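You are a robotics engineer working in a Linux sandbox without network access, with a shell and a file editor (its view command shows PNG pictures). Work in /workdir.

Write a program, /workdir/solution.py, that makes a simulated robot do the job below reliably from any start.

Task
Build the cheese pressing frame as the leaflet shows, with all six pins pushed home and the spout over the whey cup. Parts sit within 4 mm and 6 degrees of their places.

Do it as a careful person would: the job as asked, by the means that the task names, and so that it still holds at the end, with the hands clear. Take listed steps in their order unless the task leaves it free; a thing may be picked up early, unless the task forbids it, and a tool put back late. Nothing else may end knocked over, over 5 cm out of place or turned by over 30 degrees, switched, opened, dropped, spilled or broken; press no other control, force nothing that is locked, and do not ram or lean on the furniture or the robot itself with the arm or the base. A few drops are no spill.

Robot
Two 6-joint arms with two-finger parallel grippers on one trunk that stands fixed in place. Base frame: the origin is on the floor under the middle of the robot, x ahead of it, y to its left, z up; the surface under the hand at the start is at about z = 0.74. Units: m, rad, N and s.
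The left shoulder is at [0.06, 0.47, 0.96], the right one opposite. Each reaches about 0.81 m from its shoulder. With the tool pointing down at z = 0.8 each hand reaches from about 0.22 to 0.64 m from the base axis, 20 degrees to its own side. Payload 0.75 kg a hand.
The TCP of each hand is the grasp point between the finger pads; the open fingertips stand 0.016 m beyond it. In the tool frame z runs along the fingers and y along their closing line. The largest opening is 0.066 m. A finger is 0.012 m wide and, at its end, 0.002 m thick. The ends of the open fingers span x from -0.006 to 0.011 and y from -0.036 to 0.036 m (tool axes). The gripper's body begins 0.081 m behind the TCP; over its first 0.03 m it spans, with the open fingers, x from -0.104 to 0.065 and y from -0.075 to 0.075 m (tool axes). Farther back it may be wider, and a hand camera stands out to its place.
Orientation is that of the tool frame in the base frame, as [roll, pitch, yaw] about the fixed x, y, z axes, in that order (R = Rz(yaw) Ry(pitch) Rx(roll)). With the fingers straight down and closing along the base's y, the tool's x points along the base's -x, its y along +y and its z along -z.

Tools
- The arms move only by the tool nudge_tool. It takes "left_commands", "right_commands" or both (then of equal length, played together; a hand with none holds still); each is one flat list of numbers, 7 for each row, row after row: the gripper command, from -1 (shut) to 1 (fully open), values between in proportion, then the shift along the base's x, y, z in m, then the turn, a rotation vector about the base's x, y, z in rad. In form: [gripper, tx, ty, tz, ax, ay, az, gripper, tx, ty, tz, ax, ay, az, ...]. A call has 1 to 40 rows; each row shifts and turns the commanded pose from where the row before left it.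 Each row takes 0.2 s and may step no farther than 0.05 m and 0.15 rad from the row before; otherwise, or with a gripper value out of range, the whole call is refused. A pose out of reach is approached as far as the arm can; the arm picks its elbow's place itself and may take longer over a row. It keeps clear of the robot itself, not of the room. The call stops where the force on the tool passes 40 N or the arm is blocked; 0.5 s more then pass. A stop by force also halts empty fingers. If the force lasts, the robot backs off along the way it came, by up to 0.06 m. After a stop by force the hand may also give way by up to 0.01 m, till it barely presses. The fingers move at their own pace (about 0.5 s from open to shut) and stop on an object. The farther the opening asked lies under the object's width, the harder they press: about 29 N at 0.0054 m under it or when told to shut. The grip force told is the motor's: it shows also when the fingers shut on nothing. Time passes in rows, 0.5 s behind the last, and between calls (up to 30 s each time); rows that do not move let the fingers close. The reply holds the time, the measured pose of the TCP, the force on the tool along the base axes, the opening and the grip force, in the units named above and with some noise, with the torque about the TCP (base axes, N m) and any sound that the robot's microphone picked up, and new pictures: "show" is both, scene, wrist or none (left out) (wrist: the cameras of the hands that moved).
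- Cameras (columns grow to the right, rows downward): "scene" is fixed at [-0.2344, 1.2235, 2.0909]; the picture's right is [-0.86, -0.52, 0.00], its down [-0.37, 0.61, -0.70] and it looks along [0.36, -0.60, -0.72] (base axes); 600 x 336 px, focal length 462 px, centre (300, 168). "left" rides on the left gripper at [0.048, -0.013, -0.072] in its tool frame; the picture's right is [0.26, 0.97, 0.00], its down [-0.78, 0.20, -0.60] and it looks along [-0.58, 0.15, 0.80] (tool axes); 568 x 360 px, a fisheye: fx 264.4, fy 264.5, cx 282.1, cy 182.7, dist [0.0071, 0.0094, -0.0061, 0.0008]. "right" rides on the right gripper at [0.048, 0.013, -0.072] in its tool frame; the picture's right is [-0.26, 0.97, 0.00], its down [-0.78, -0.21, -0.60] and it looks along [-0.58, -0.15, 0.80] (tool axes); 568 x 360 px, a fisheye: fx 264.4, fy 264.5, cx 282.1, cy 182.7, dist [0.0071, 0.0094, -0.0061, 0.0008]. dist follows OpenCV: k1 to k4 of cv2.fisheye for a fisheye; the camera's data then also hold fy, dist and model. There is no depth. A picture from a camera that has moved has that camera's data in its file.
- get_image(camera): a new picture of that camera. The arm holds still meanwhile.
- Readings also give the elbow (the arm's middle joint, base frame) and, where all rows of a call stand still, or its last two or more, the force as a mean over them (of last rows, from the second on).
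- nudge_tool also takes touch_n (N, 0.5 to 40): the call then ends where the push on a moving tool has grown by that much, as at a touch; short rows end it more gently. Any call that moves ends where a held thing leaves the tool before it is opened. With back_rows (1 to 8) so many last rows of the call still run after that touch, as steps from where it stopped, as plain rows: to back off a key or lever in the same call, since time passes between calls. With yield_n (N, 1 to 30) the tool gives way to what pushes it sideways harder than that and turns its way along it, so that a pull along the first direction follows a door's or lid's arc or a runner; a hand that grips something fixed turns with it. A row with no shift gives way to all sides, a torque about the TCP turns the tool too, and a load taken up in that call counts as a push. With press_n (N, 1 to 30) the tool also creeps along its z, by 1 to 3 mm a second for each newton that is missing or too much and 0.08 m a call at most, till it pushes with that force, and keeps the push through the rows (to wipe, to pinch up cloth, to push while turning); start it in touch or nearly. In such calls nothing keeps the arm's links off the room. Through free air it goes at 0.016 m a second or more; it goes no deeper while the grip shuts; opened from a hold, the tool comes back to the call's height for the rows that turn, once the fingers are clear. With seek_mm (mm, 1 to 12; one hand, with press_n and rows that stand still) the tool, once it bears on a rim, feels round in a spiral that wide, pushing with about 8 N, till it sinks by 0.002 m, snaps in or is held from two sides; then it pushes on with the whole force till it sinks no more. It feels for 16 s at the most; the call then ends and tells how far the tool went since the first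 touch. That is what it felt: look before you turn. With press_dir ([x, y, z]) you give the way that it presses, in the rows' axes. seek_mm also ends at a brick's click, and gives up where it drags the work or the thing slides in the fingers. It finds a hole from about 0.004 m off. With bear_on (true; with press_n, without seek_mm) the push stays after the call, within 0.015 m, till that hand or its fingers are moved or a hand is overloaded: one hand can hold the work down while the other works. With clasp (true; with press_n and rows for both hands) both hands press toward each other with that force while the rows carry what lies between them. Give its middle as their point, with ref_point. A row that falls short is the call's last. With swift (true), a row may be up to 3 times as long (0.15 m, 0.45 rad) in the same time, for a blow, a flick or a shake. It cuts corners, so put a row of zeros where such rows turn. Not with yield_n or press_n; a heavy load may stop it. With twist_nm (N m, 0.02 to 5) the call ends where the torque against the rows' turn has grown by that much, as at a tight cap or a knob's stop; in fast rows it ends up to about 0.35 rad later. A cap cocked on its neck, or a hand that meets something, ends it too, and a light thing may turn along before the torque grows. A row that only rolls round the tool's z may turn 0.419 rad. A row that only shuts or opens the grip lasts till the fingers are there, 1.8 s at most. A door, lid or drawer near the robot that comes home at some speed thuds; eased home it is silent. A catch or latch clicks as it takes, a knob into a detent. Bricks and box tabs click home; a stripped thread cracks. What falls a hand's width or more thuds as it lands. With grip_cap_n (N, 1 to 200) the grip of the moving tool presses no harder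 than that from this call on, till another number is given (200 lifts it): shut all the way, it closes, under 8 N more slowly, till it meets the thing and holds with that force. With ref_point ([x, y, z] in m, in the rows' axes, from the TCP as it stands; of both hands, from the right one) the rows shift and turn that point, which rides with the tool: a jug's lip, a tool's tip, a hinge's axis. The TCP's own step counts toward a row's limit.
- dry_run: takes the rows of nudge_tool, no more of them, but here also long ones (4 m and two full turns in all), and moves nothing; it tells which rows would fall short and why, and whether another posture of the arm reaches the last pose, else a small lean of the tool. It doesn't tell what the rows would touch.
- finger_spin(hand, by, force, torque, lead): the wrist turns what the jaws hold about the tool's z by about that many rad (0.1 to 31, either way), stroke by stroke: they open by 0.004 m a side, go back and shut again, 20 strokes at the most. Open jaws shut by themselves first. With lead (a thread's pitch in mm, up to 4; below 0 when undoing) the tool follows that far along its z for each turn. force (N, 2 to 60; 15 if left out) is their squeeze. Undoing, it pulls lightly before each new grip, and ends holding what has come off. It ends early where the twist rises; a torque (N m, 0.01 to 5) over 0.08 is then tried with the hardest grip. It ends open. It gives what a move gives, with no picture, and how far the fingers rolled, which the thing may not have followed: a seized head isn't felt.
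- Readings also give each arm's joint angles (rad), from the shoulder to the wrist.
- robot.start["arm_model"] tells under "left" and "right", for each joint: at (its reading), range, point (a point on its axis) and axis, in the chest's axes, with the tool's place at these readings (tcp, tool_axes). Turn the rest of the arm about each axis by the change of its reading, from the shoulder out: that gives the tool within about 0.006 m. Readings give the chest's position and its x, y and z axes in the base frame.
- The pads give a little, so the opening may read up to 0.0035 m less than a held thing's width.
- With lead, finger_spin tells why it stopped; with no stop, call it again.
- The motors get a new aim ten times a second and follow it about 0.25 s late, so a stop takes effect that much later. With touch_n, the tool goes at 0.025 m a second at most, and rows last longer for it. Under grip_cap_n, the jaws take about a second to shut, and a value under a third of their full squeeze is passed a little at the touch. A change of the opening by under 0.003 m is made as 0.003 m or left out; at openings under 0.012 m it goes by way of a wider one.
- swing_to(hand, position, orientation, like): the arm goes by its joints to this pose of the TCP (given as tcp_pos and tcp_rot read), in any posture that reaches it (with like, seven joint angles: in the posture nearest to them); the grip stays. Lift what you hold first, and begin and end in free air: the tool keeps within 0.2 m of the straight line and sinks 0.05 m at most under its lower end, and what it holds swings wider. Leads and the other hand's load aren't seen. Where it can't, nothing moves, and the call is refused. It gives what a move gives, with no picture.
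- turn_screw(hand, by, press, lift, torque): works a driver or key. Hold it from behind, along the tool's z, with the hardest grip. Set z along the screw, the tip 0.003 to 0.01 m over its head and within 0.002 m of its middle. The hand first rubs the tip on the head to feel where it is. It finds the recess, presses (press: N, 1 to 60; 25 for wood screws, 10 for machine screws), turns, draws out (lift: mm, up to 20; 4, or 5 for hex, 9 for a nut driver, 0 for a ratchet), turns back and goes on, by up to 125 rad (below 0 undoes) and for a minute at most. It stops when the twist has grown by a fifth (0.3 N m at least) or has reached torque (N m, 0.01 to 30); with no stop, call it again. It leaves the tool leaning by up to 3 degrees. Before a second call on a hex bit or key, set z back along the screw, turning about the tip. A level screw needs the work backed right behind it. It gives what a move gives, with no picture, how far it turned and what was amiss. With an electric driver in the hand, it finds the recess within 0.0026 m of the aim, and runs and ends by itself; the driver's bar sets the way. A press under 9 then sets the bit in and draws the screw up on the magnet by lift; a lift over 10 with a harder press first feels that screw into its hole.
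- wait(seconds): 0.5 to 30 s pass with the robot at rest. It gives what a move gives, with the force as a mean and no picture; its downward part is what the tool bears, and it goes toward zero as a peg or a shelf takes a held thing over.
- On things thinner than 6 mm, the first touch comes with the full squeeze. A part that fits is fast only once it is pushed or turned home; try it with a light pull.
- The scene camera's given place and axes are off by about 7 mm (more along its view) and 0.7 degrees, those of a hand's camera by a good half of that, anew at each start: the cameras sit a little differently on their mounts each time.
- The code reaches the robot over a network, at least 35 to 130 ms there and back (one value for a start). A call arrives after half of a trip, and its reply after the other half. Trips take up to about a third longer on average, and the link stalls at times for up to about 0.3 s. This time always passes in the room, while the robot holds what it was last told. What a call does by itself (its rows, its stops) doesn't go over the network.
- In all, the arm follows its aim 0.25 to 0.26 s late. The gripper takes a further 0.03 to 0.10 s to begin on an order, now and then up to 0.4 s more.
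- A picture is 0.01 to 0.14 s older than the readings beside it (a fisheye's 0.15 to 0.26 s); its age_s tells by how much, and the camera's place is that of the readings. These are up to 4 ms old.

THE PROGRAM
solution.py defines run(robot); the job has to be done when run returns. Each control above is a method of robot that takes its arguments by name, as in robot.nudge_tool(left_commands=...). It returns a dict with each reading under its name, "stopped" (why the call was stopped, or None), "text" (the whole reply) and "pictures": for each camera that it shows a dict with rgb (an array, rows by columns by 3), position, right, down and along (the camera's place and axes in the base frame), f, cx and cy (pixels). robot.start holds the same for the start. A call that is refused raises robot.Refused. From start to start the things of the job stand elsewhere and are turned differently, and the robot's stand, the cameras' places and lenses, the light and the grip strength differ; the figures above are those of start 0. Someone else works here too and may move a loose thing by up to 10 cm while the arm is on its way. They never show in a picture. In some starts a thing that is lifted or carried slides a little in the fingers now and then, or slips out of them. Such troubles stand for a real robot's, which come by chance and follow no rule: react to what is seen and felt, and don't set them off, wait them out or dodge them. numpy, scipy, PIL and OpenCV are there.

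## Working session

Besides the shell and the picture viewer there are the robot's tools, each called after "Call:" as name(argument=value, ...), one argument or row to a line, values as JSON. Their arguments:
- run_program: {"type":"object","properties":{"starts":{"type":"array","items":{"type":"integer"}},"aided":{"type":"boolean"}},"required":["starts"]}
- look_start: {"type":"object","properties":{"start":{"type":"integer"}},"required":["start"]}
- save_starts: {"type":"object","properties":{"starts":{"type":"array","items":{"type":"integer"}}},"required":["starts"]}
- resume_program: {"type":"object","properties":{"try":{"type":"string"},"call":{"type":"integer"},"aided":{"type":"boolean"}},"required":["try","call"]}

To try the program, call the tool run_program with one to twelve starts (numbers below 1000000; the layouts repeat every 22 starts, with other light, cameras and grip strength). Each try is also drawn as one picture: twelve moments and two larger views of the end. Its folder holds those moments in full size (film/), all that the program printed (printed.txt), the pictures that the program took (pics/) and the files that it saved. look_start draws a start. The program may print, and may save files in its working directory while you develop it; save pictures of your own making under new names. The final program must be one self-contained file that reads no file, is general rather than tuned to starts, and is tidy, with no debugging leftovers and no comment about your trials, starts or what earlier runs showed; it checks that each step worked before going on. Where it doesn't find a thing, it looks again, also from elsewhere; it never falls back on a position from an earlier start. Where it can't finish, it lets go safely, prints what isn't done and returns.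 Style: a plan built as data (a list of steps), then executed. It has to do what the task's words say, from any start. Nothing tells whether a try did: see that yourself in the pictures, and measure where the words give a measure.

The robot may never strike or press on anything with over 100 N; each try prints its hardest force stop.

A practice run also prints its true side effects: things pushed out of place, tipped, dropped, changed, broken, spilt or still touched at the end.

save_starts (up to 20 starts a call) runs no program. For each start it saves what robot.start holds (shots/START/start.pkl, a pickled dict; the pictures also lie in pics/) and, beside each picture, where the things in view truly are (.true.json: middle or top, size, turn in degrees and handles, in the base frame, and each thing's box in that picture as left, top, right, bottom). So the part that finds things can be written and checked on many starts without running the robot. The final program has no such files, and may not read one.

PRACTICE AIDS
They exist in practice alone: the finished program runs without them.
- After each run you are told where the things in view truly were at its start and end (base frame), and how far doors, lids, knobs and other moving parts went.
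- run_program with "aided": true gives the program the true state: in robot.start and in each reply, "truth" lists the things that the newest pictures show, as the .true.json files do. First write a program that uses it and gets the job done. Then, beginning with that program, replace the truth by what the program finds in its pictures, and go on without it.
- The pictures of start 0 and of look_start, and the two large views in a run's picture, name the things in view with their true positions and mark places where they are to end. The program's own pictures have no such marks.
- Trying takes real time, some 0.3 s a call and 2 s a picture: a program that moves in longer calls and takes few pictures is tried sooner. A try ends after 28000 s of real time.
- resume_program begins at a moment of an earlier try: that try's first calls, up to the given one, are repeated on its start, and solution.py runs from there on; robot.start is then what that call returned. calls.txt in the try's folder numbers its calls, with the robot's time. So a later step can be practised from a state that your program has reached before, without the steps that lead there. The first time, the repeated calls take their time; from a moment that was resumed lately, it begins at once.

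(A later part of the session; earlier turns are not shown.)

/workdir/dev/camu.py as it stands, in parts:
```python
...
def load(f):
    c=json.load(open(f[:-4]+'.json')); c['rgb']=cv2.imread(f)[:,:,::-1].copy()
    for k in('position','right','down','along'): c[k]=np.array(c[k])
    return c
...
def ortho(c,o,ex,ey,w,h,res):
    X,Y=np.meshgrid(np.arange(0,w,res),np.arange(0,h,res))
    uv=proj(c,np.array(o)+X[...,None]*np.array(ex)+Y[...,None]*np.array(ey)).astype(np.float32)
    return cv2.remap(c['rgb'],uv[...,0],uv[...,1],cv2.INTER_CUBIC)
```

```bash
cd /workdir; python3 -c "
import sys;sys.path.insert(0,'dev')
from camu import *
import glob
up=np.array([0.51,0,0.86])
for side,ys in(('left',[0.13,0.062,-0.005]),('right',[-0.215,-0.147,-0.08])):
    fs=sorted(glob.glob(f'runs/004_start17/pics/*{side}.png'))[1:]
    k=0;rows=[]
    for s in (0.21,0.13,0.045):
        row=[]
        for y in ys:
            c=load(fs[k]);k+=1
            o=np.array([0.578,y+0.06,0.745])+up*(s+0.055)
            row.append((y,ortho(c,o,[0,-1,0],-up,0.12,0.11,0.00025)))
        row.sort(key=lambda a:-a[0]); rows.append(np.hstack([r[1] for r in row])); ys=ys[::-1]
    cv2.imwrite(f'v/leaf_{side}.png',np.vstack(rows)[:,:,::-1])
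"
```

```text
(no output)
```

View /workdir/v/leaf_left.png

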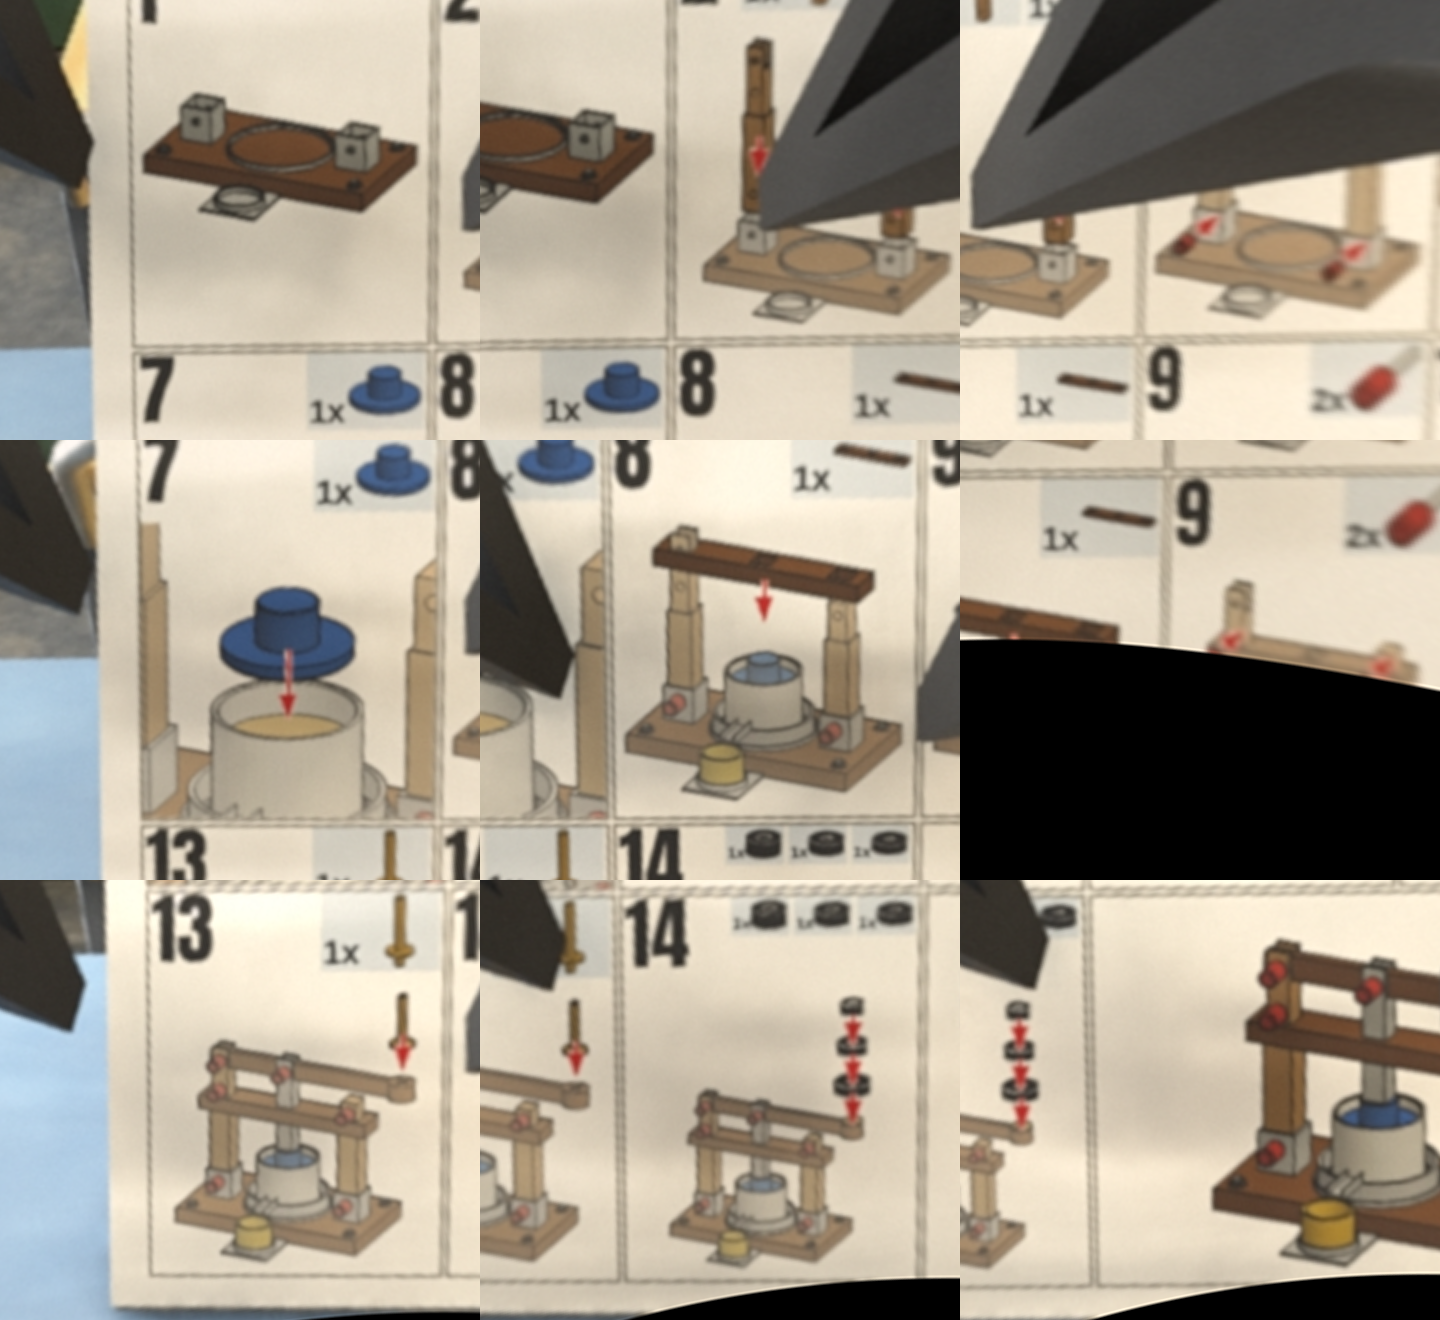

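View /workdir/v/leaf_right.png

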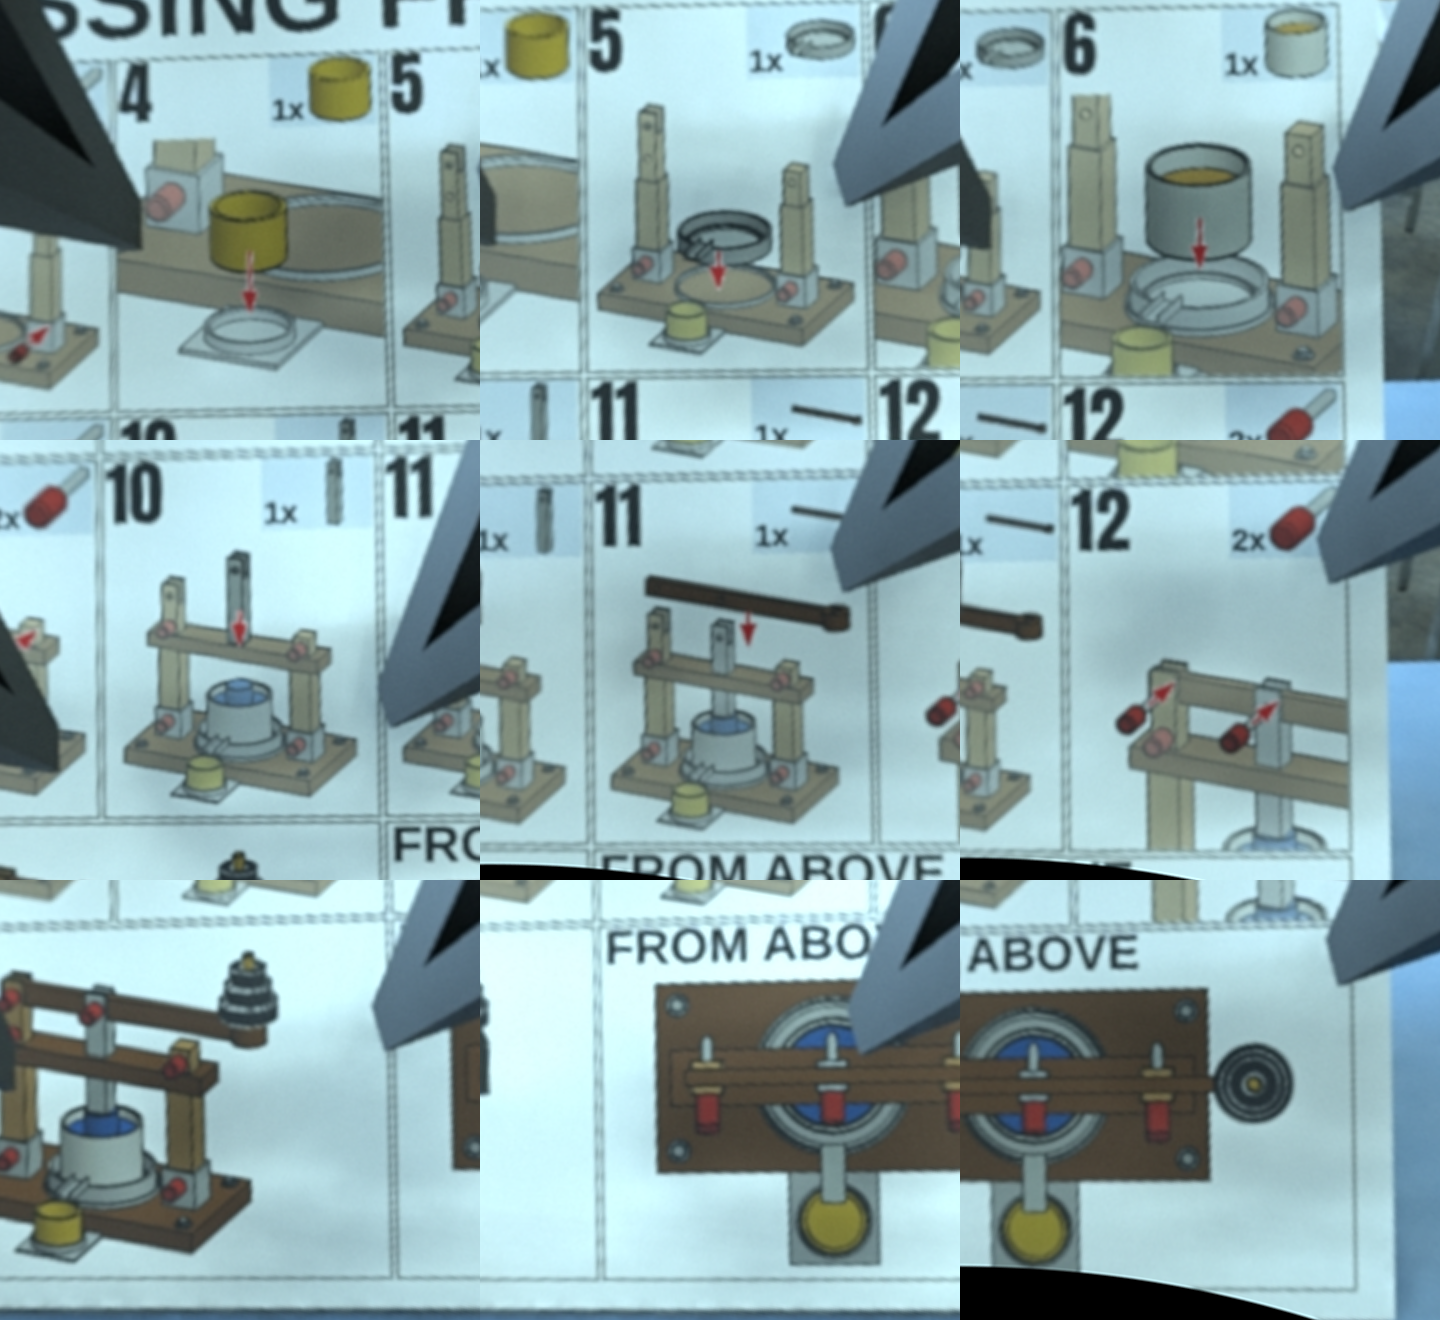

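```bash
cd /workdir; df -h . | tail -1
cat > dev/base1.py <<'EOF'
import numpy as np, cv2, pickle, time
from scipy.spatial.transform import Rotation as Rot
np.set_printoptions(precision=4, suppress=True, linewidth=160)
def Rrpy(r): return Rot.from_euler('xyz', r).as_matrix()
def Rv(v): return Rot.from_rotvec(v).as_matrix()
def logR(R): return Rot.from_matrix(R).as_rotvec()
def Rz(a): c,s=np.cos(a),np.sin(a); return np.array([[c,-s,0],[s,c,0],[0,0,1.]])
def Ry(a): c,s=np.cos(a),np.sin(a); return np.array([[c,0,s],[0,1.,0],[-s,0,c]])
def Rx(a): c,s=np.cos(a),np.sin(a); return np.array([[1.,0,0],[0,c,-s],[0,s,c]])
DOWN=np.diag([-1.,1,-1])
D=np.pi/180
LO=np.array([-3.054,-1.815,0.035,-3.054,-1.83,-3.054]);HI=np.array([3.054,1.22,3.1,3.054,2.199,3.054])
def fk(side,q):
    s=1 if side=='right' else -1
    p=np.array([0.06,-0.47*s,0.96]); R=Rz(s*q[0])@Ry(q[1]); p=p+R@[0.06,0,0.3]
    R=R@Ry(q[2]); p=p+R@[0,0,0.3]; R=R@Rz(s*q[3])@Ry(q[4])@Rz(s*q[5])
    return p+R[:,2]*0.1997,R
def ik(side,p,R):
    s=1 if side=='right' else -1
    w=p-R[:,2]*0.1997-np.array([0.06,-0.47*s,0.96]); a=np.arctan2(w[1],w[0]); r=np.hypot(w[0],w[1]); d=np.linalg.norm(w)
    l1=np.hypot(.3,.06); c=(d*d-l1*l1-.09)/(2*l1*.3)
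    if abs(c)>1: return []
    e=np.arccos(c); t=np.arctan2(r,w[2])-np.arctan2(.3*np.sin(e),l1+.3*np.cos(e)); o=np.arctan2(.06,.3)
    q2=t-o; q3=e+o
    M=(Rz(a)@Ry(q2+q3)).T@R; out=[]
    for f in (1,-1):
        q=np.array([s*a,q2,q3,s*np.arctan2(f*M[1,2],f*M[0,2]),f*np.arccos(np.clip(M[2,2],-1,1)),s*np.arctan2(f*M[2,1],-f*M[2,0])])
        if (q>LO).all() and (q<HI).all(): out.append(q)
    return out
LOG=[]
def save(name='log.pkl'): pickle.dump(LOG,open(name,'wb'))
class Arm:
    def __init__(s, robot, side):
        s.robot=robot; s.side=side; s.r=robot.start; s.sg=1 if side=='left' else -1
        s.p,s.R=s.read(); s.g=s.r[side+'_finger_gap']/0.033-1; s.g=min(1,s.g)
    def read(s):
        return np.array(s.r[s.side+'_tcp_pos']), Rrpy(s.r[s.side+'_tcp_rot'])
    def q(s): return np.delete(s.r[s.side+'_joint angles'],2)
    def go(s,p=None,R=None,g=None,step=0.03,rstep=0.1,hold=0,verbose=True,**kw):
        p=s.p if p is None else np.array(p,float); R=s.R if R is None else R
        if g is not None: s.g=g
        dp=p-s.p; dr=logR(R@s.R.T)
        n=max(1,int(np.ceil(max(np.linalg.norm(dp)/step,np.linalg.norm(dr)/rstep))))
        rows=[[s.g,*(dp/n),*(dr/n)]]*n+[[s.g,0,0,0,0,0,0]]*hold
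        while rows:
            ch,rows=rows[:40],rows[40:]
            s.r=s.robot.nudge_tool(**{s.side+'_commands':[float(x) for r in ch for x in r]},**kw)
            if s.r['stopped']: break
        s.p,s.R=p,R
        mp,mR=s.read()
        LOG.append(dict(kind='move',side=s.side,p=p,R=R,r={k:v for k,v in s.r.items() if k!='pictures'}))
        if verbose or s.r['stopped']:
            print(s.side,'cmd',p,'err',mp-p,'rerr',logR(mR@R.T),'F',s.r[s.side+'_wrist_force'],'gap',s.r[s.side+'_finger_gap'],'stop',s.r['stopped'],'t',s.r['clock'])
        if np.linalg.norm(mp-p)>0.03 or np.linalg.norm(logR(mR@R.T))>0.15:
            print('OFF',s.r['text'][-400:]); s.p,s.R=mp,mR
        return s.r
    def pic(s,tag=''):
        r=s.robot.get_image(camera=s.side)
        LOG.append(dict(kind='pic',tag=tag,side=s.side,pic=r['pictures'][s.side],truth=r.get('truth'),r={k:v for k,v in s.r.items() if k!='pictures'}))
        return r
    def view(s,target,dist,yaw=0,pitch=0,tag='',off=0):
        R=Rz(yaw*D)@Ry(-pitch*D)@DOWN
        a=np.array([-0.58,0.15*s.sg,0.80]); a=Ry(off*D)@a
        p=np.array(target)-dist*(R@a)-R@np.array([0.048,-0.013*s.sg,-0.072])
        sol=[q for q in ik(s.side,p,R) if q[4]>0]
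        if not sol or p[2]<0.80: print('skip',tag,p); return
        if np.linalg.norm(p-s.p)>0.08 and min(p[2],s.p[2])<0.88:
            s.go([s.p[0],s.p[1],max(s.p[2],0.88)],verbose=False) if ik(s.side,np.array([s.p[0],s.p[1],max(s.p[2],0.88)]),s.R) else None
        s.go(p,R,hold=2,verbose=False,step=0.04,rstep=0.14); s.pic(tag)
EOF
cat dev/base1.py > solution.py; cat >> solution.py <<'EOF'
def run(robot):
    t0=time.time()
    L=Arm(robot,'left'); R=Arm(robot,'right')
    for A in (L,R): print(fk(A.side,A.q())[0]-A.read()[0], logR(fk(A.side,A.q())[1]@A.read()[1].T), ik(A.side,*A.read()))
    B=np.array([0.42,0.05,0.76])
    for A,O in ((L,R),(R,L)):
        O.go([0.30,0.42*O.sg,1.0],DOWN)
        for yaw,pitch,dist in [(0,0,.3),(0,-25,.26),(-40,-15,.24),(-80,-10,.24),(-120,0,.24),(-90,20,.26),(-45,20,.26),(0,25,.26),(35,10,.26),(60,-10,.26),(0,-30,.2),(0,0,.2)]:
            A.view(B,dist,yaw*A.sg,pitch,'base')
        for yaw,pitch,dist in [(0,0,.16),(0,20,.17),(-20,-25,.16),(-70,0,.16)]:
            A.view(B+[0,0.085*A.sg,0.02],dist,yaw*A.sg,pitch,'socket')
        if A is L:
            for nm,T in (('tall',[0.545,0.342,0.753]),('short',[0.456,0.376,0.753]),('bar',[0.366,0.364,0.75]),('plunger',[0.281,0.439,0.75]),('lever',[0.525,0.077,0.751])):
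                for yaw,pitch,dist in [(0,-25,.17),(0,10,.18),(-60,-10,.18)]:
                    A.view(T,dist,yaw,pitch,nm)
        else:
            for nm,T in (('dish',[0.463,-0.198,0.754]),('mould',[0.454,-0.37,0.79]),('peg',[0.296,-0.432,0.79]),('follower',[0.342,-0.133,0.755]),('pin',[0.322,-0.23,0.748])):
                for yaw,pitch,dist in [(0,-25,.17),(10,10,.18),(60,-10,.18)]:
                    A.view(T,dist+(0.02 if nm=='peg' else 0),yaw,pitch,nm)
        A.go([0.30,0.3*A.sg,1.0],DOWN)
    save(); print(time.time()-t0)
EOF
```

```text
/dev/vda        252G  1.4G   80G   2% /
```

Call:
run_program(
  starts=[17],
  aided=true,
)

```text
start 17: the program ran to its end; ended at 138 s after 117 calls; force stops 0; side effects: none; picture: runs/005_start17/film.png
truly, at the start (base frame, m): tall post middle [0.545, 0.342, 0.753], turned 73.0 degrees; short post middle [0.456, 0.376, 0.753], turned 84.0 degrees; spouted dish middle [0.463, -0.198, 0.754], turned 3.0 degrees; baby cheese mould middle [0.454, -0.37, 0.77], turned -165.0 degrees; blue follower middle [0.342, -0.133, 0.755], turned -93.0 degrees; guide bar middle [0.366, 0.364, 0.749], turned -94.0 degrees; forked plunger middle [0.281, 0.439, 0.75], turned -72.0 degrees; press lever middle [0.525, 0.077, 0.751], turned -88.0 degrees; weight peg middle [0.296, -0.432, 0.78], turned 109.0 degrees; knobbed pin middle [0.414, 0.184, 0.758], turned 161.0 degrees; knobbed pin middle [0.247, 0.046, 0.752], turned -103.0 degrees; knobbed pin middle [0.322, -0.215, 0.748], turned -62.0 degrees; knobbed pin middle [0.563, -0.37, 0.755], turned 5.0 degrees; knobbed pin middle [0.322, -0.277, 0.748], turned 86.0 degrees; knobbed pin middle [0.224, -0.405, 0.748], turned 90.0 degrees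; large iron weight middle [0.365, -0.23, 0.748], turned -90.0 degrees
truly, at the end (base frame, m): tall post middle [0.545, 0.342, 0.753], turned 73.0 degrees; short post middle [0.456, 0.376, 0.753], turned 84.0 degrees; spouted dish middle [0.463, -0.198, 0.754], turned 3.0 degrees; baby cheese mould middle [0.454, -0.37, 0.77], turned -165.0 degrees; blue follower middle [0.342, -0.133, 0.755], turned -93.0 degrees; guide bar middle [0.366, 0.364, 0.749], turned -94.0 degrees; forked plunger middle [0.281, 0.439, 0.75], turned -72.0 degrees; press lever middle [0.525, 0.077, 0.751], turned -88.0 degrees; weight peg middle [0.296, -0.432, 0.78], turned 109.0 degrees; knobbed pin middle [0.414, 0.184, 0.758], turned 161.0 degrees; knobbed pin middle [0.247, 0.046, 0.752], turned -103.0 degrees; knobbed pin middle [0.322, -0.215, 0.748], turned -62.0 degrees; knobbed pin middle [0.563, -0.37, 0.755], turned 5.0 degrees; knobbed pin middle [0.322, -0.277, 0.748], turned 86.0 degrees; knobbed pin middle [0.224, -0.405, 0.748], turned 90.0 degrees; large iron weight middle [0.365, -0.23, 0.748], turned -90.0 degrees
[ 0.0003 -0.0004  0.0002] [-0.0003  0.0004 -0.0004] [array([0.9843, 0.6436, 0.907 , 0.0015, 1.6085, 0.9777])]
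[ 0.0002  0.     -0.    ] [-0.      0.0011  0.0002] [array([0.3673, 0.1255, 1.5379, 0.0017, 1.4925, 0.3655])]
right cmd [ 0.3  -0.42  1.  ] err [0.0014 0.0015 0.0023] rerr [0.0016 0.     0.0016] F [4.2, 1.2, 2.2] gap 0.066 stop None t 1.8
skip base [0.3843 0.024  0.9267]
skip base [ 0.4037 -0.0302  0.9118]
skip base [0.4051 0.033  0.8702]
skip lever [0.5062 0.0645 0.8304]
OFF 0.003, 3.141]
right_wrist_force: [0.6, 0.4, -0.8]
right_moment: [0.03, 0.03, 0.03]
right_finger_gap: 0.066
right_grip_force: 0.0
right_joint angles: [0.204, -0.36, 0.0, 2.133, 0.002, 1.367, 0.202]
right_elbow: [0.0109, -0.4801, 1.2619]
left joints allow a turn about the tool's z of: [2.967, -2.967]
chest position: [0.0001, -0.0, 0.96]
chest axes: [[1.0, 0.0, 0.0], [0.0, 1.0, 0.0], [0.0, 0.0, 1.0]]
left cmd [0.3 0.3 1. ] err [ 0.0051 -0.0044  0.0085] rerr [ 0.0085 -0.012  -0.0085] F [4.5, -3.5, 0.6] gap 0.066 stop None t 73.9
left cmd [0.3  0.42 1.  ] err [ 0.0052 -0.003   0.0093] rerr [ 0.0066 -0.014  -0.0015] F [4.9, -0.5, 0.6] gap 0.066 stop None t 75.3
skip base [0.294 0.082 0.928]
skip base [0.3843 0.076  0.9267]
skip base [0.3615 0.031  0.8995]
skip base [ 0.3854 -0.0139  0.894 ]
skip base [0.3326 0.1429 0.8761]
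skip base [0.4037 0.1302 0.9118]
skip base [0.4051 0.067  0.8702]
skip base [0.352 0.067 0.848]
skip socket [ 0.4003 -0.0305  0.8497]
right cmd [ 0.3 -0.3  1. ] err [-0.0009  0.     -0.0039] rerr [-0.0086  0.01    0.0066] F [-0.2, -0.2, -4.2] gap 0.066 stop None t 137.8
147.33592700958252
```

```bash
cd /workdir; ls runs/005*
```

```text
calls.txt
film
film.png
log.pkl
pics
printed.txt
solution.py
```

```bash
cd /workdir; cat >> dev/camu.py <<'EOF'
import pickle
def pics(f): return [e for e in pickle.load(open(f,'rb')) if e['kind']=='pic']
def sheet(ims,name,cols=3,labels=None,scale=1):
    out=[]
    for i,im in enumerate(ims):
        im=np.ascontiguousarray(im[:,:,::-1])
        if scale!=1: im=cv2.resize(im,None,fx=scale,fy=scale,interpolation=cv2.INTER_CUBIC if scale>1 else cv2.INTER_AREA)
        if labels is not None: cv2.putText(im,str(labels[i]),(4,16),0,0.55,(0,255,255),1,cv2.LINE_AA)
        out.append(im)
    while len(out)%cols: out.append(np.zeros_like(out[0]))
    cv2.imwrite(name,np.vstack([np.hstack(out[r:r+cols]) for r in range(0,len(out),cols)]))
EOF
python3 -c "
import sys;sys.path.insert(0,'dev')
from camu import *
P=pics('runs/005_start17/log.pkl')
print([(i,e['side'][0],e['tag']) for i,e in enumerate(P)])
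sheet([e['pic']['rgb'][::-1,::-1] for e in P[:12]],'v/a.png',3,range(12))
sheet([e['pic']['rgb'][::-1,::-1] for e in P[12:27]],'v/b.png',3,range(12,27))
"
```

```text
[(0, 'l', 'base'), (1, 'l', 'base'), (2, 'l', 'base'), (3, 'l', 'base'), (4, 'l', 'base'), (5, 'l', 'base'), (6, 'l', 'base'), (7, 'l', 'base'), (8, 'l', 'base'), (9, 'l', 'socket'), (10, 'l', 'socket'), (11, 'l', 'socket'), (12, 'l', 'socket'), (13, 'l', 'tall'), (14, 'l', 'tall'), (15, 'l', 'tall'), (16, 'l', 'short'), (17, 'l', 'short'), (18, 'l', 'short'), (19, 'l', 'bar'), (20, 'l', 'bar'), (21, 'l', 'bar'), (22, 'l', 'plunger'), (23, 'l', 'plunger'), (24, 'l', 'plunger'), (25, 'l', 'lever'), (26, 'l', 'lever'), (27, 'r', 'base'), (28, 'r', 'base'), (29, 'r', 'base'), (30, 'r', 'base'), (31, 'r', 'socket'), (32, 'r', 'socket'), (33, 'r', 'socket'), (34, 'r', 'dish'), (35, 'r', 'dish'), (36, 'r', 'dish'), (37, 'r', 'mould'), (38, 'r', 'mould'), (39, 'r', 'mould'), (40, 'r', 'peg'), (41, 'r', 'peg'), (42, 'r', 'peg'), (43, 'r', 'follower'), (44, 'r', 'follower'), (45, 'r', 'follower'), (46, 'r', 'pin'), (47, 'r', 'pin'), (48, 'r', 'pin')]
```

View /workdir/v/a.png

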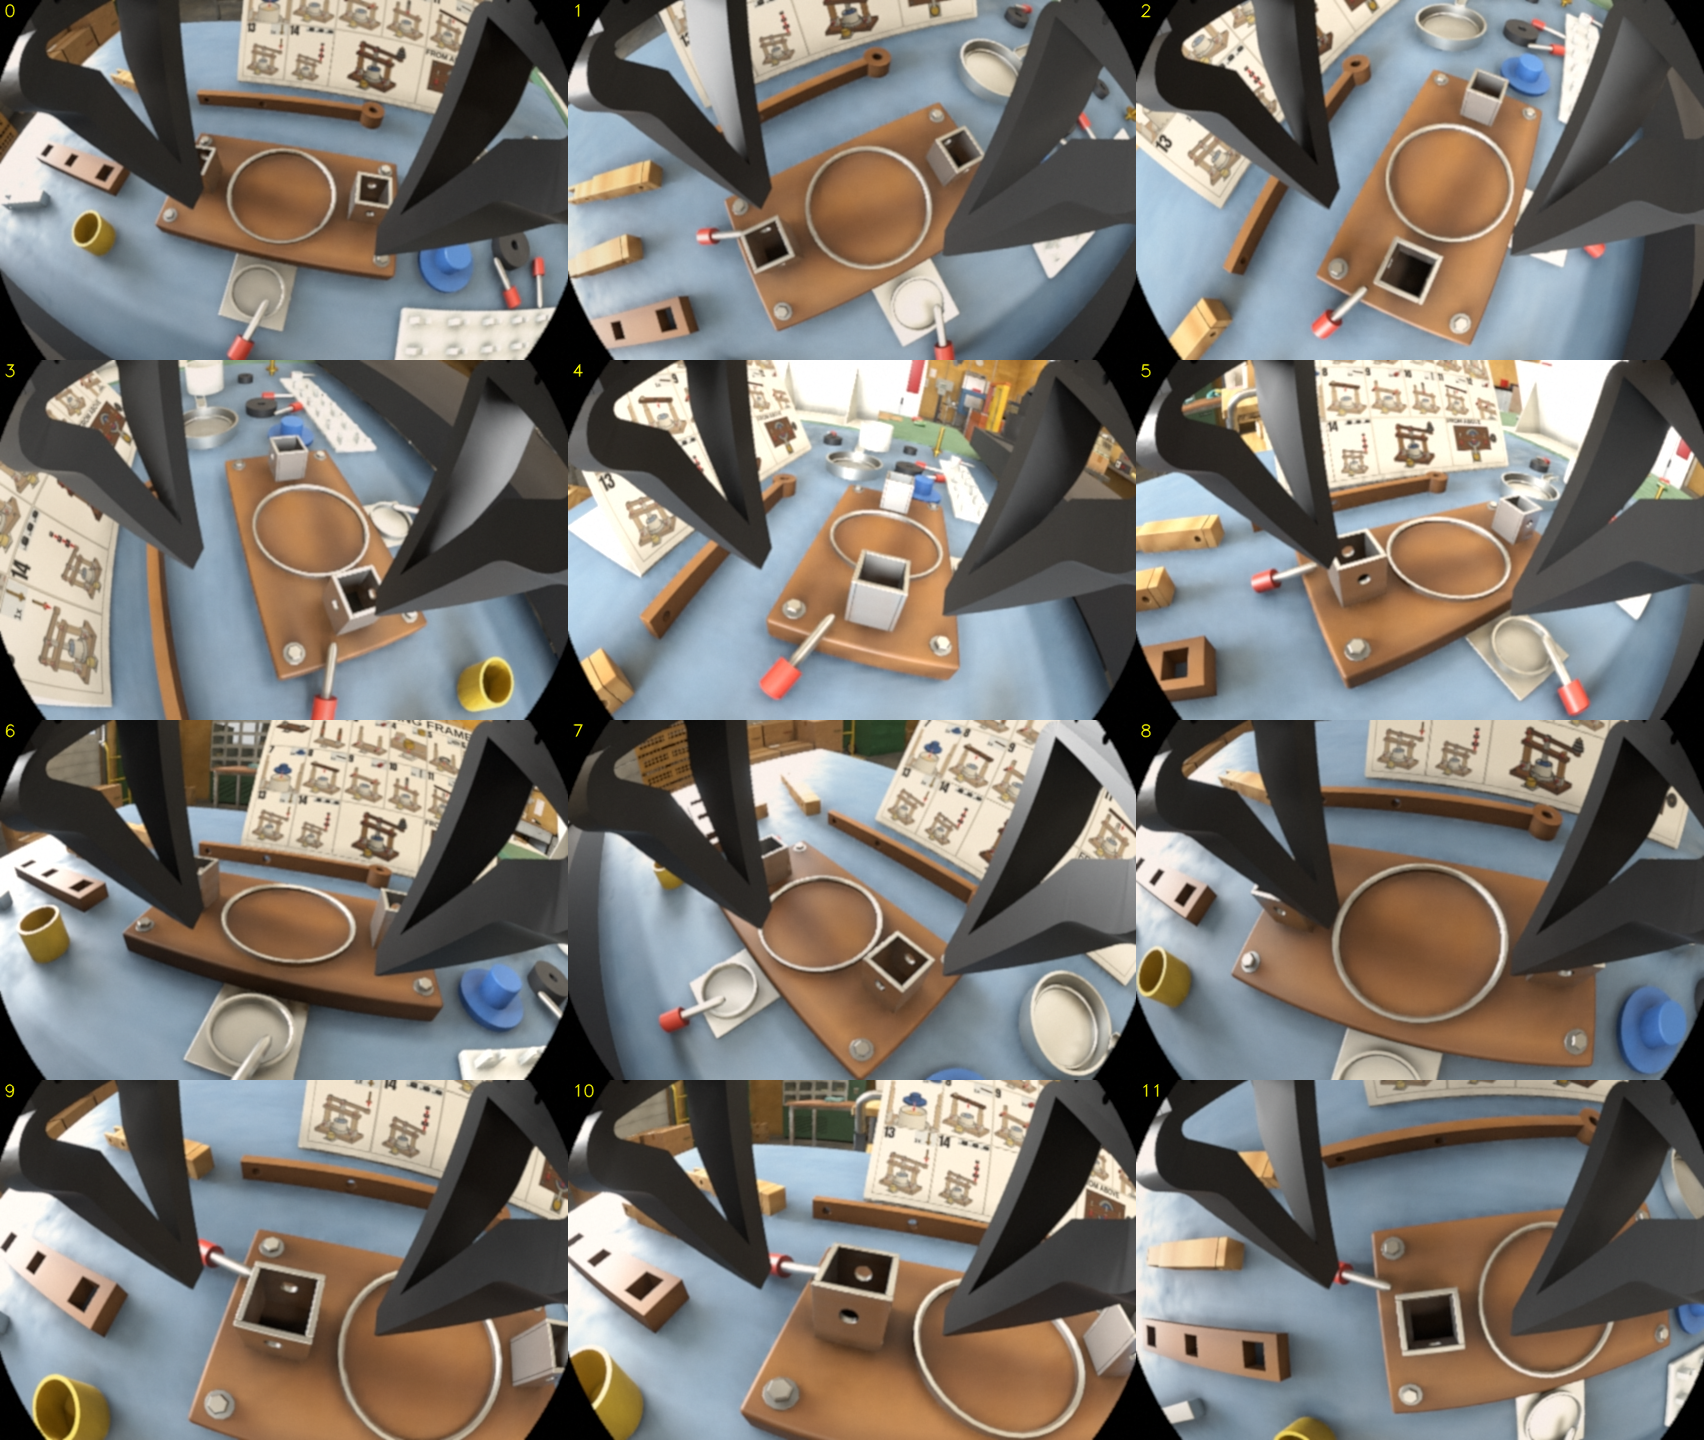

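View /workdir/v/b.png

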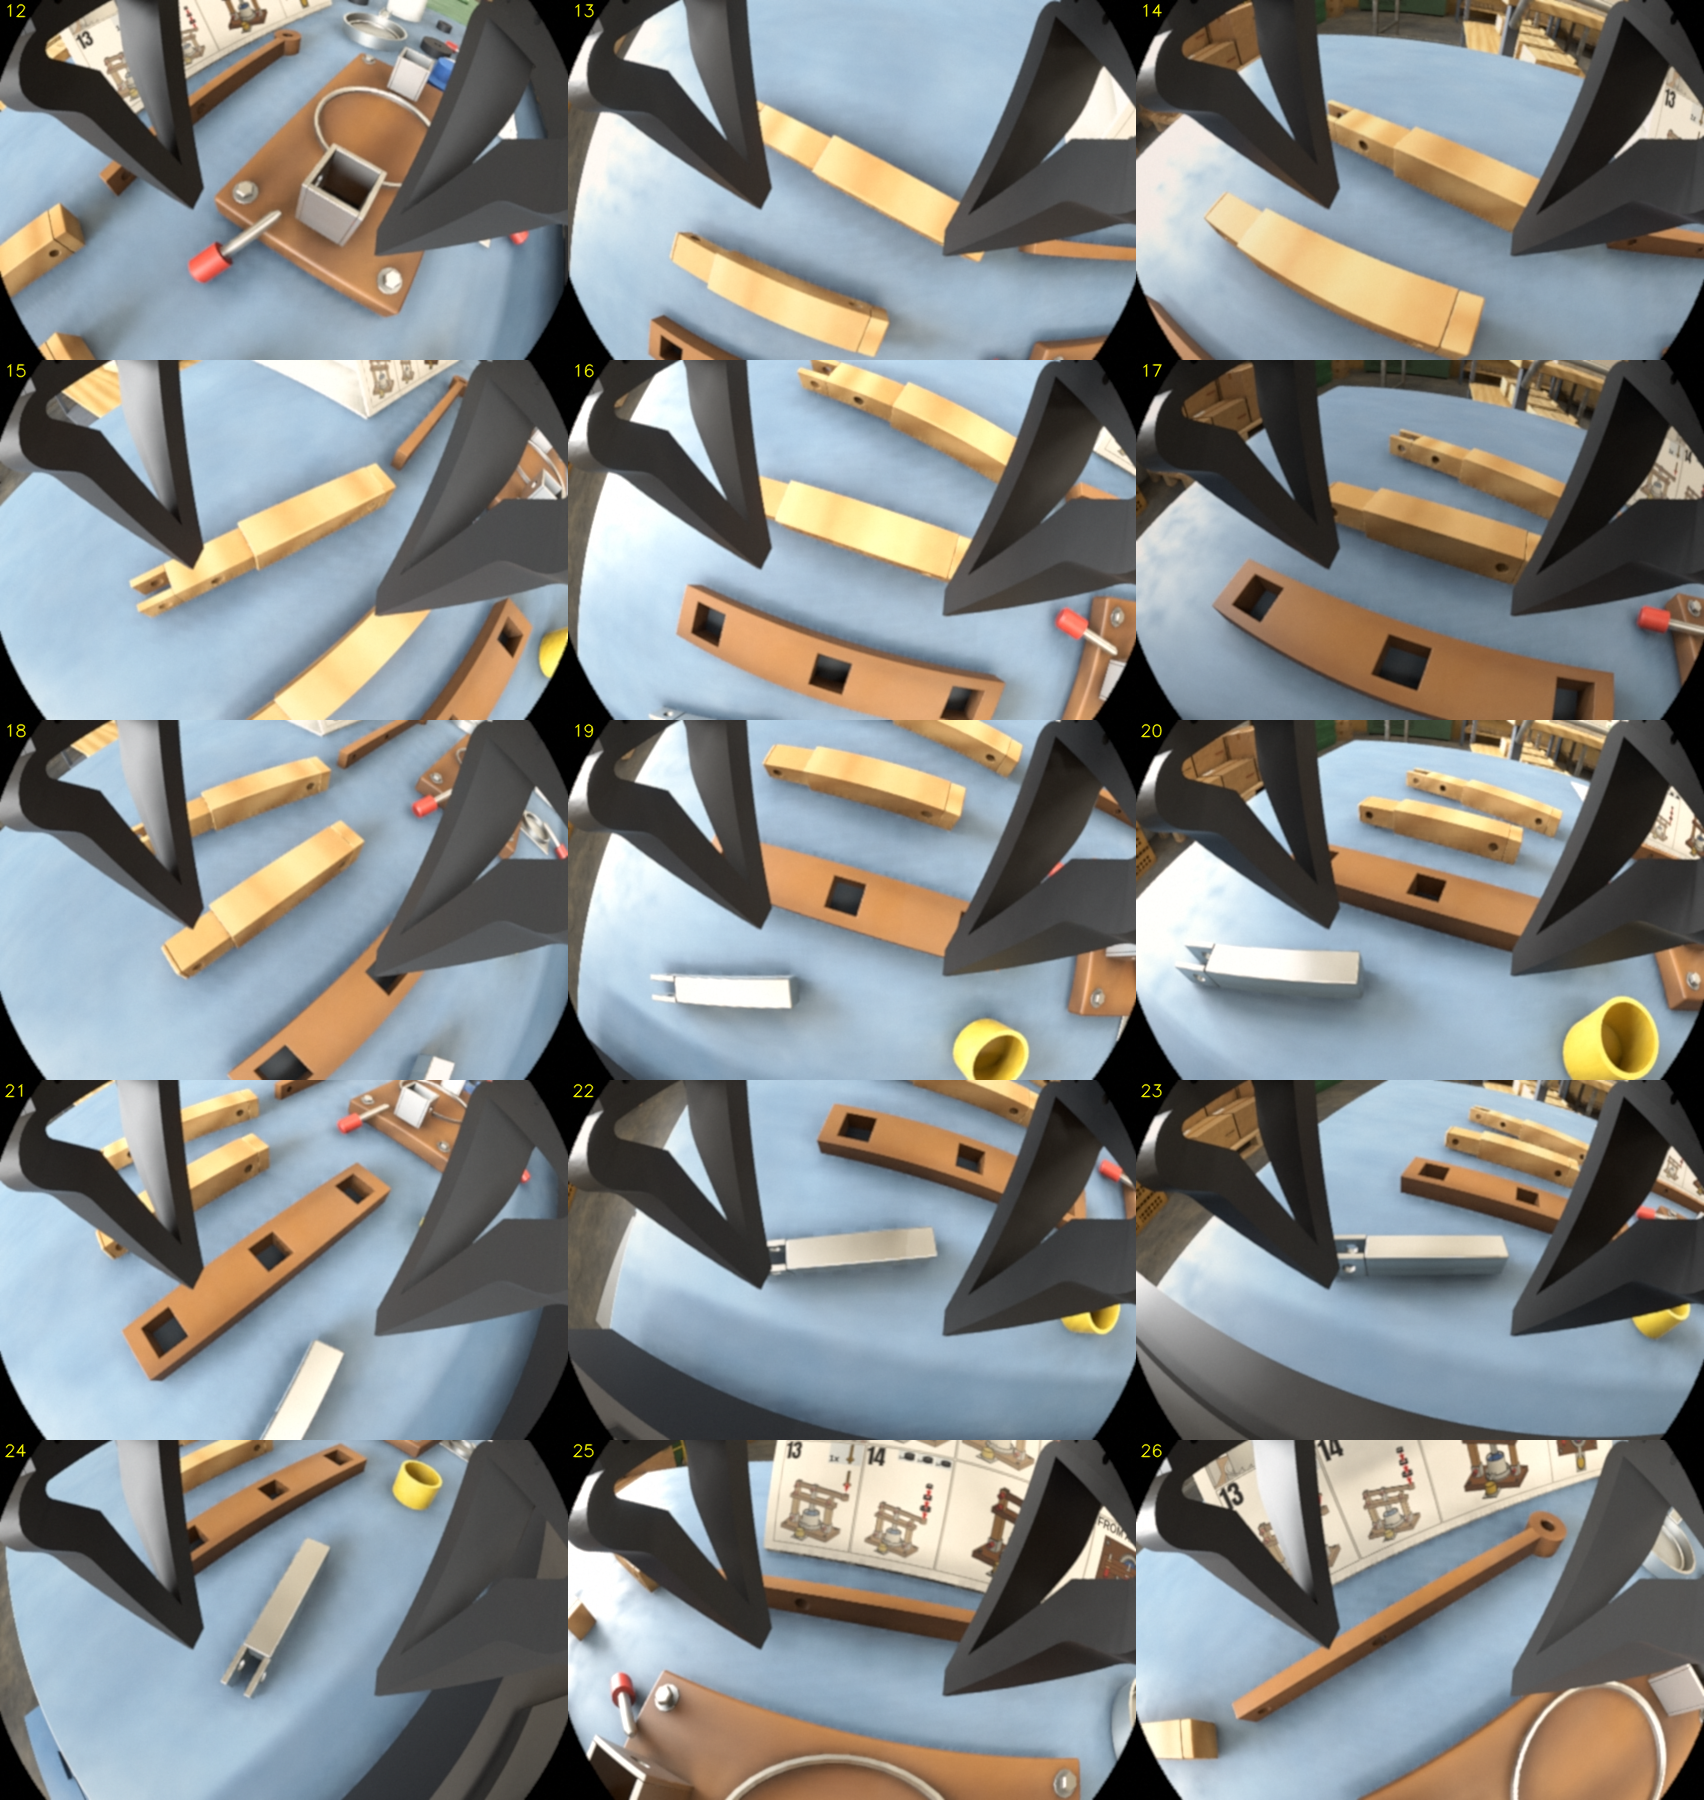

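```bash
cd /workdir; python3 -c "
import sys;sys.path.insert(0,'dev')
from camu import *
P=pics('runs/005_start17/log.pkl')
I=[31,33,34,35,37,38,40,41,42,44,46,47]
sheet([P[i]['pic']['rgb'][::-1,::-1] for i in I],'v/a.png',3,I)
"
```

```text
(no output)
```

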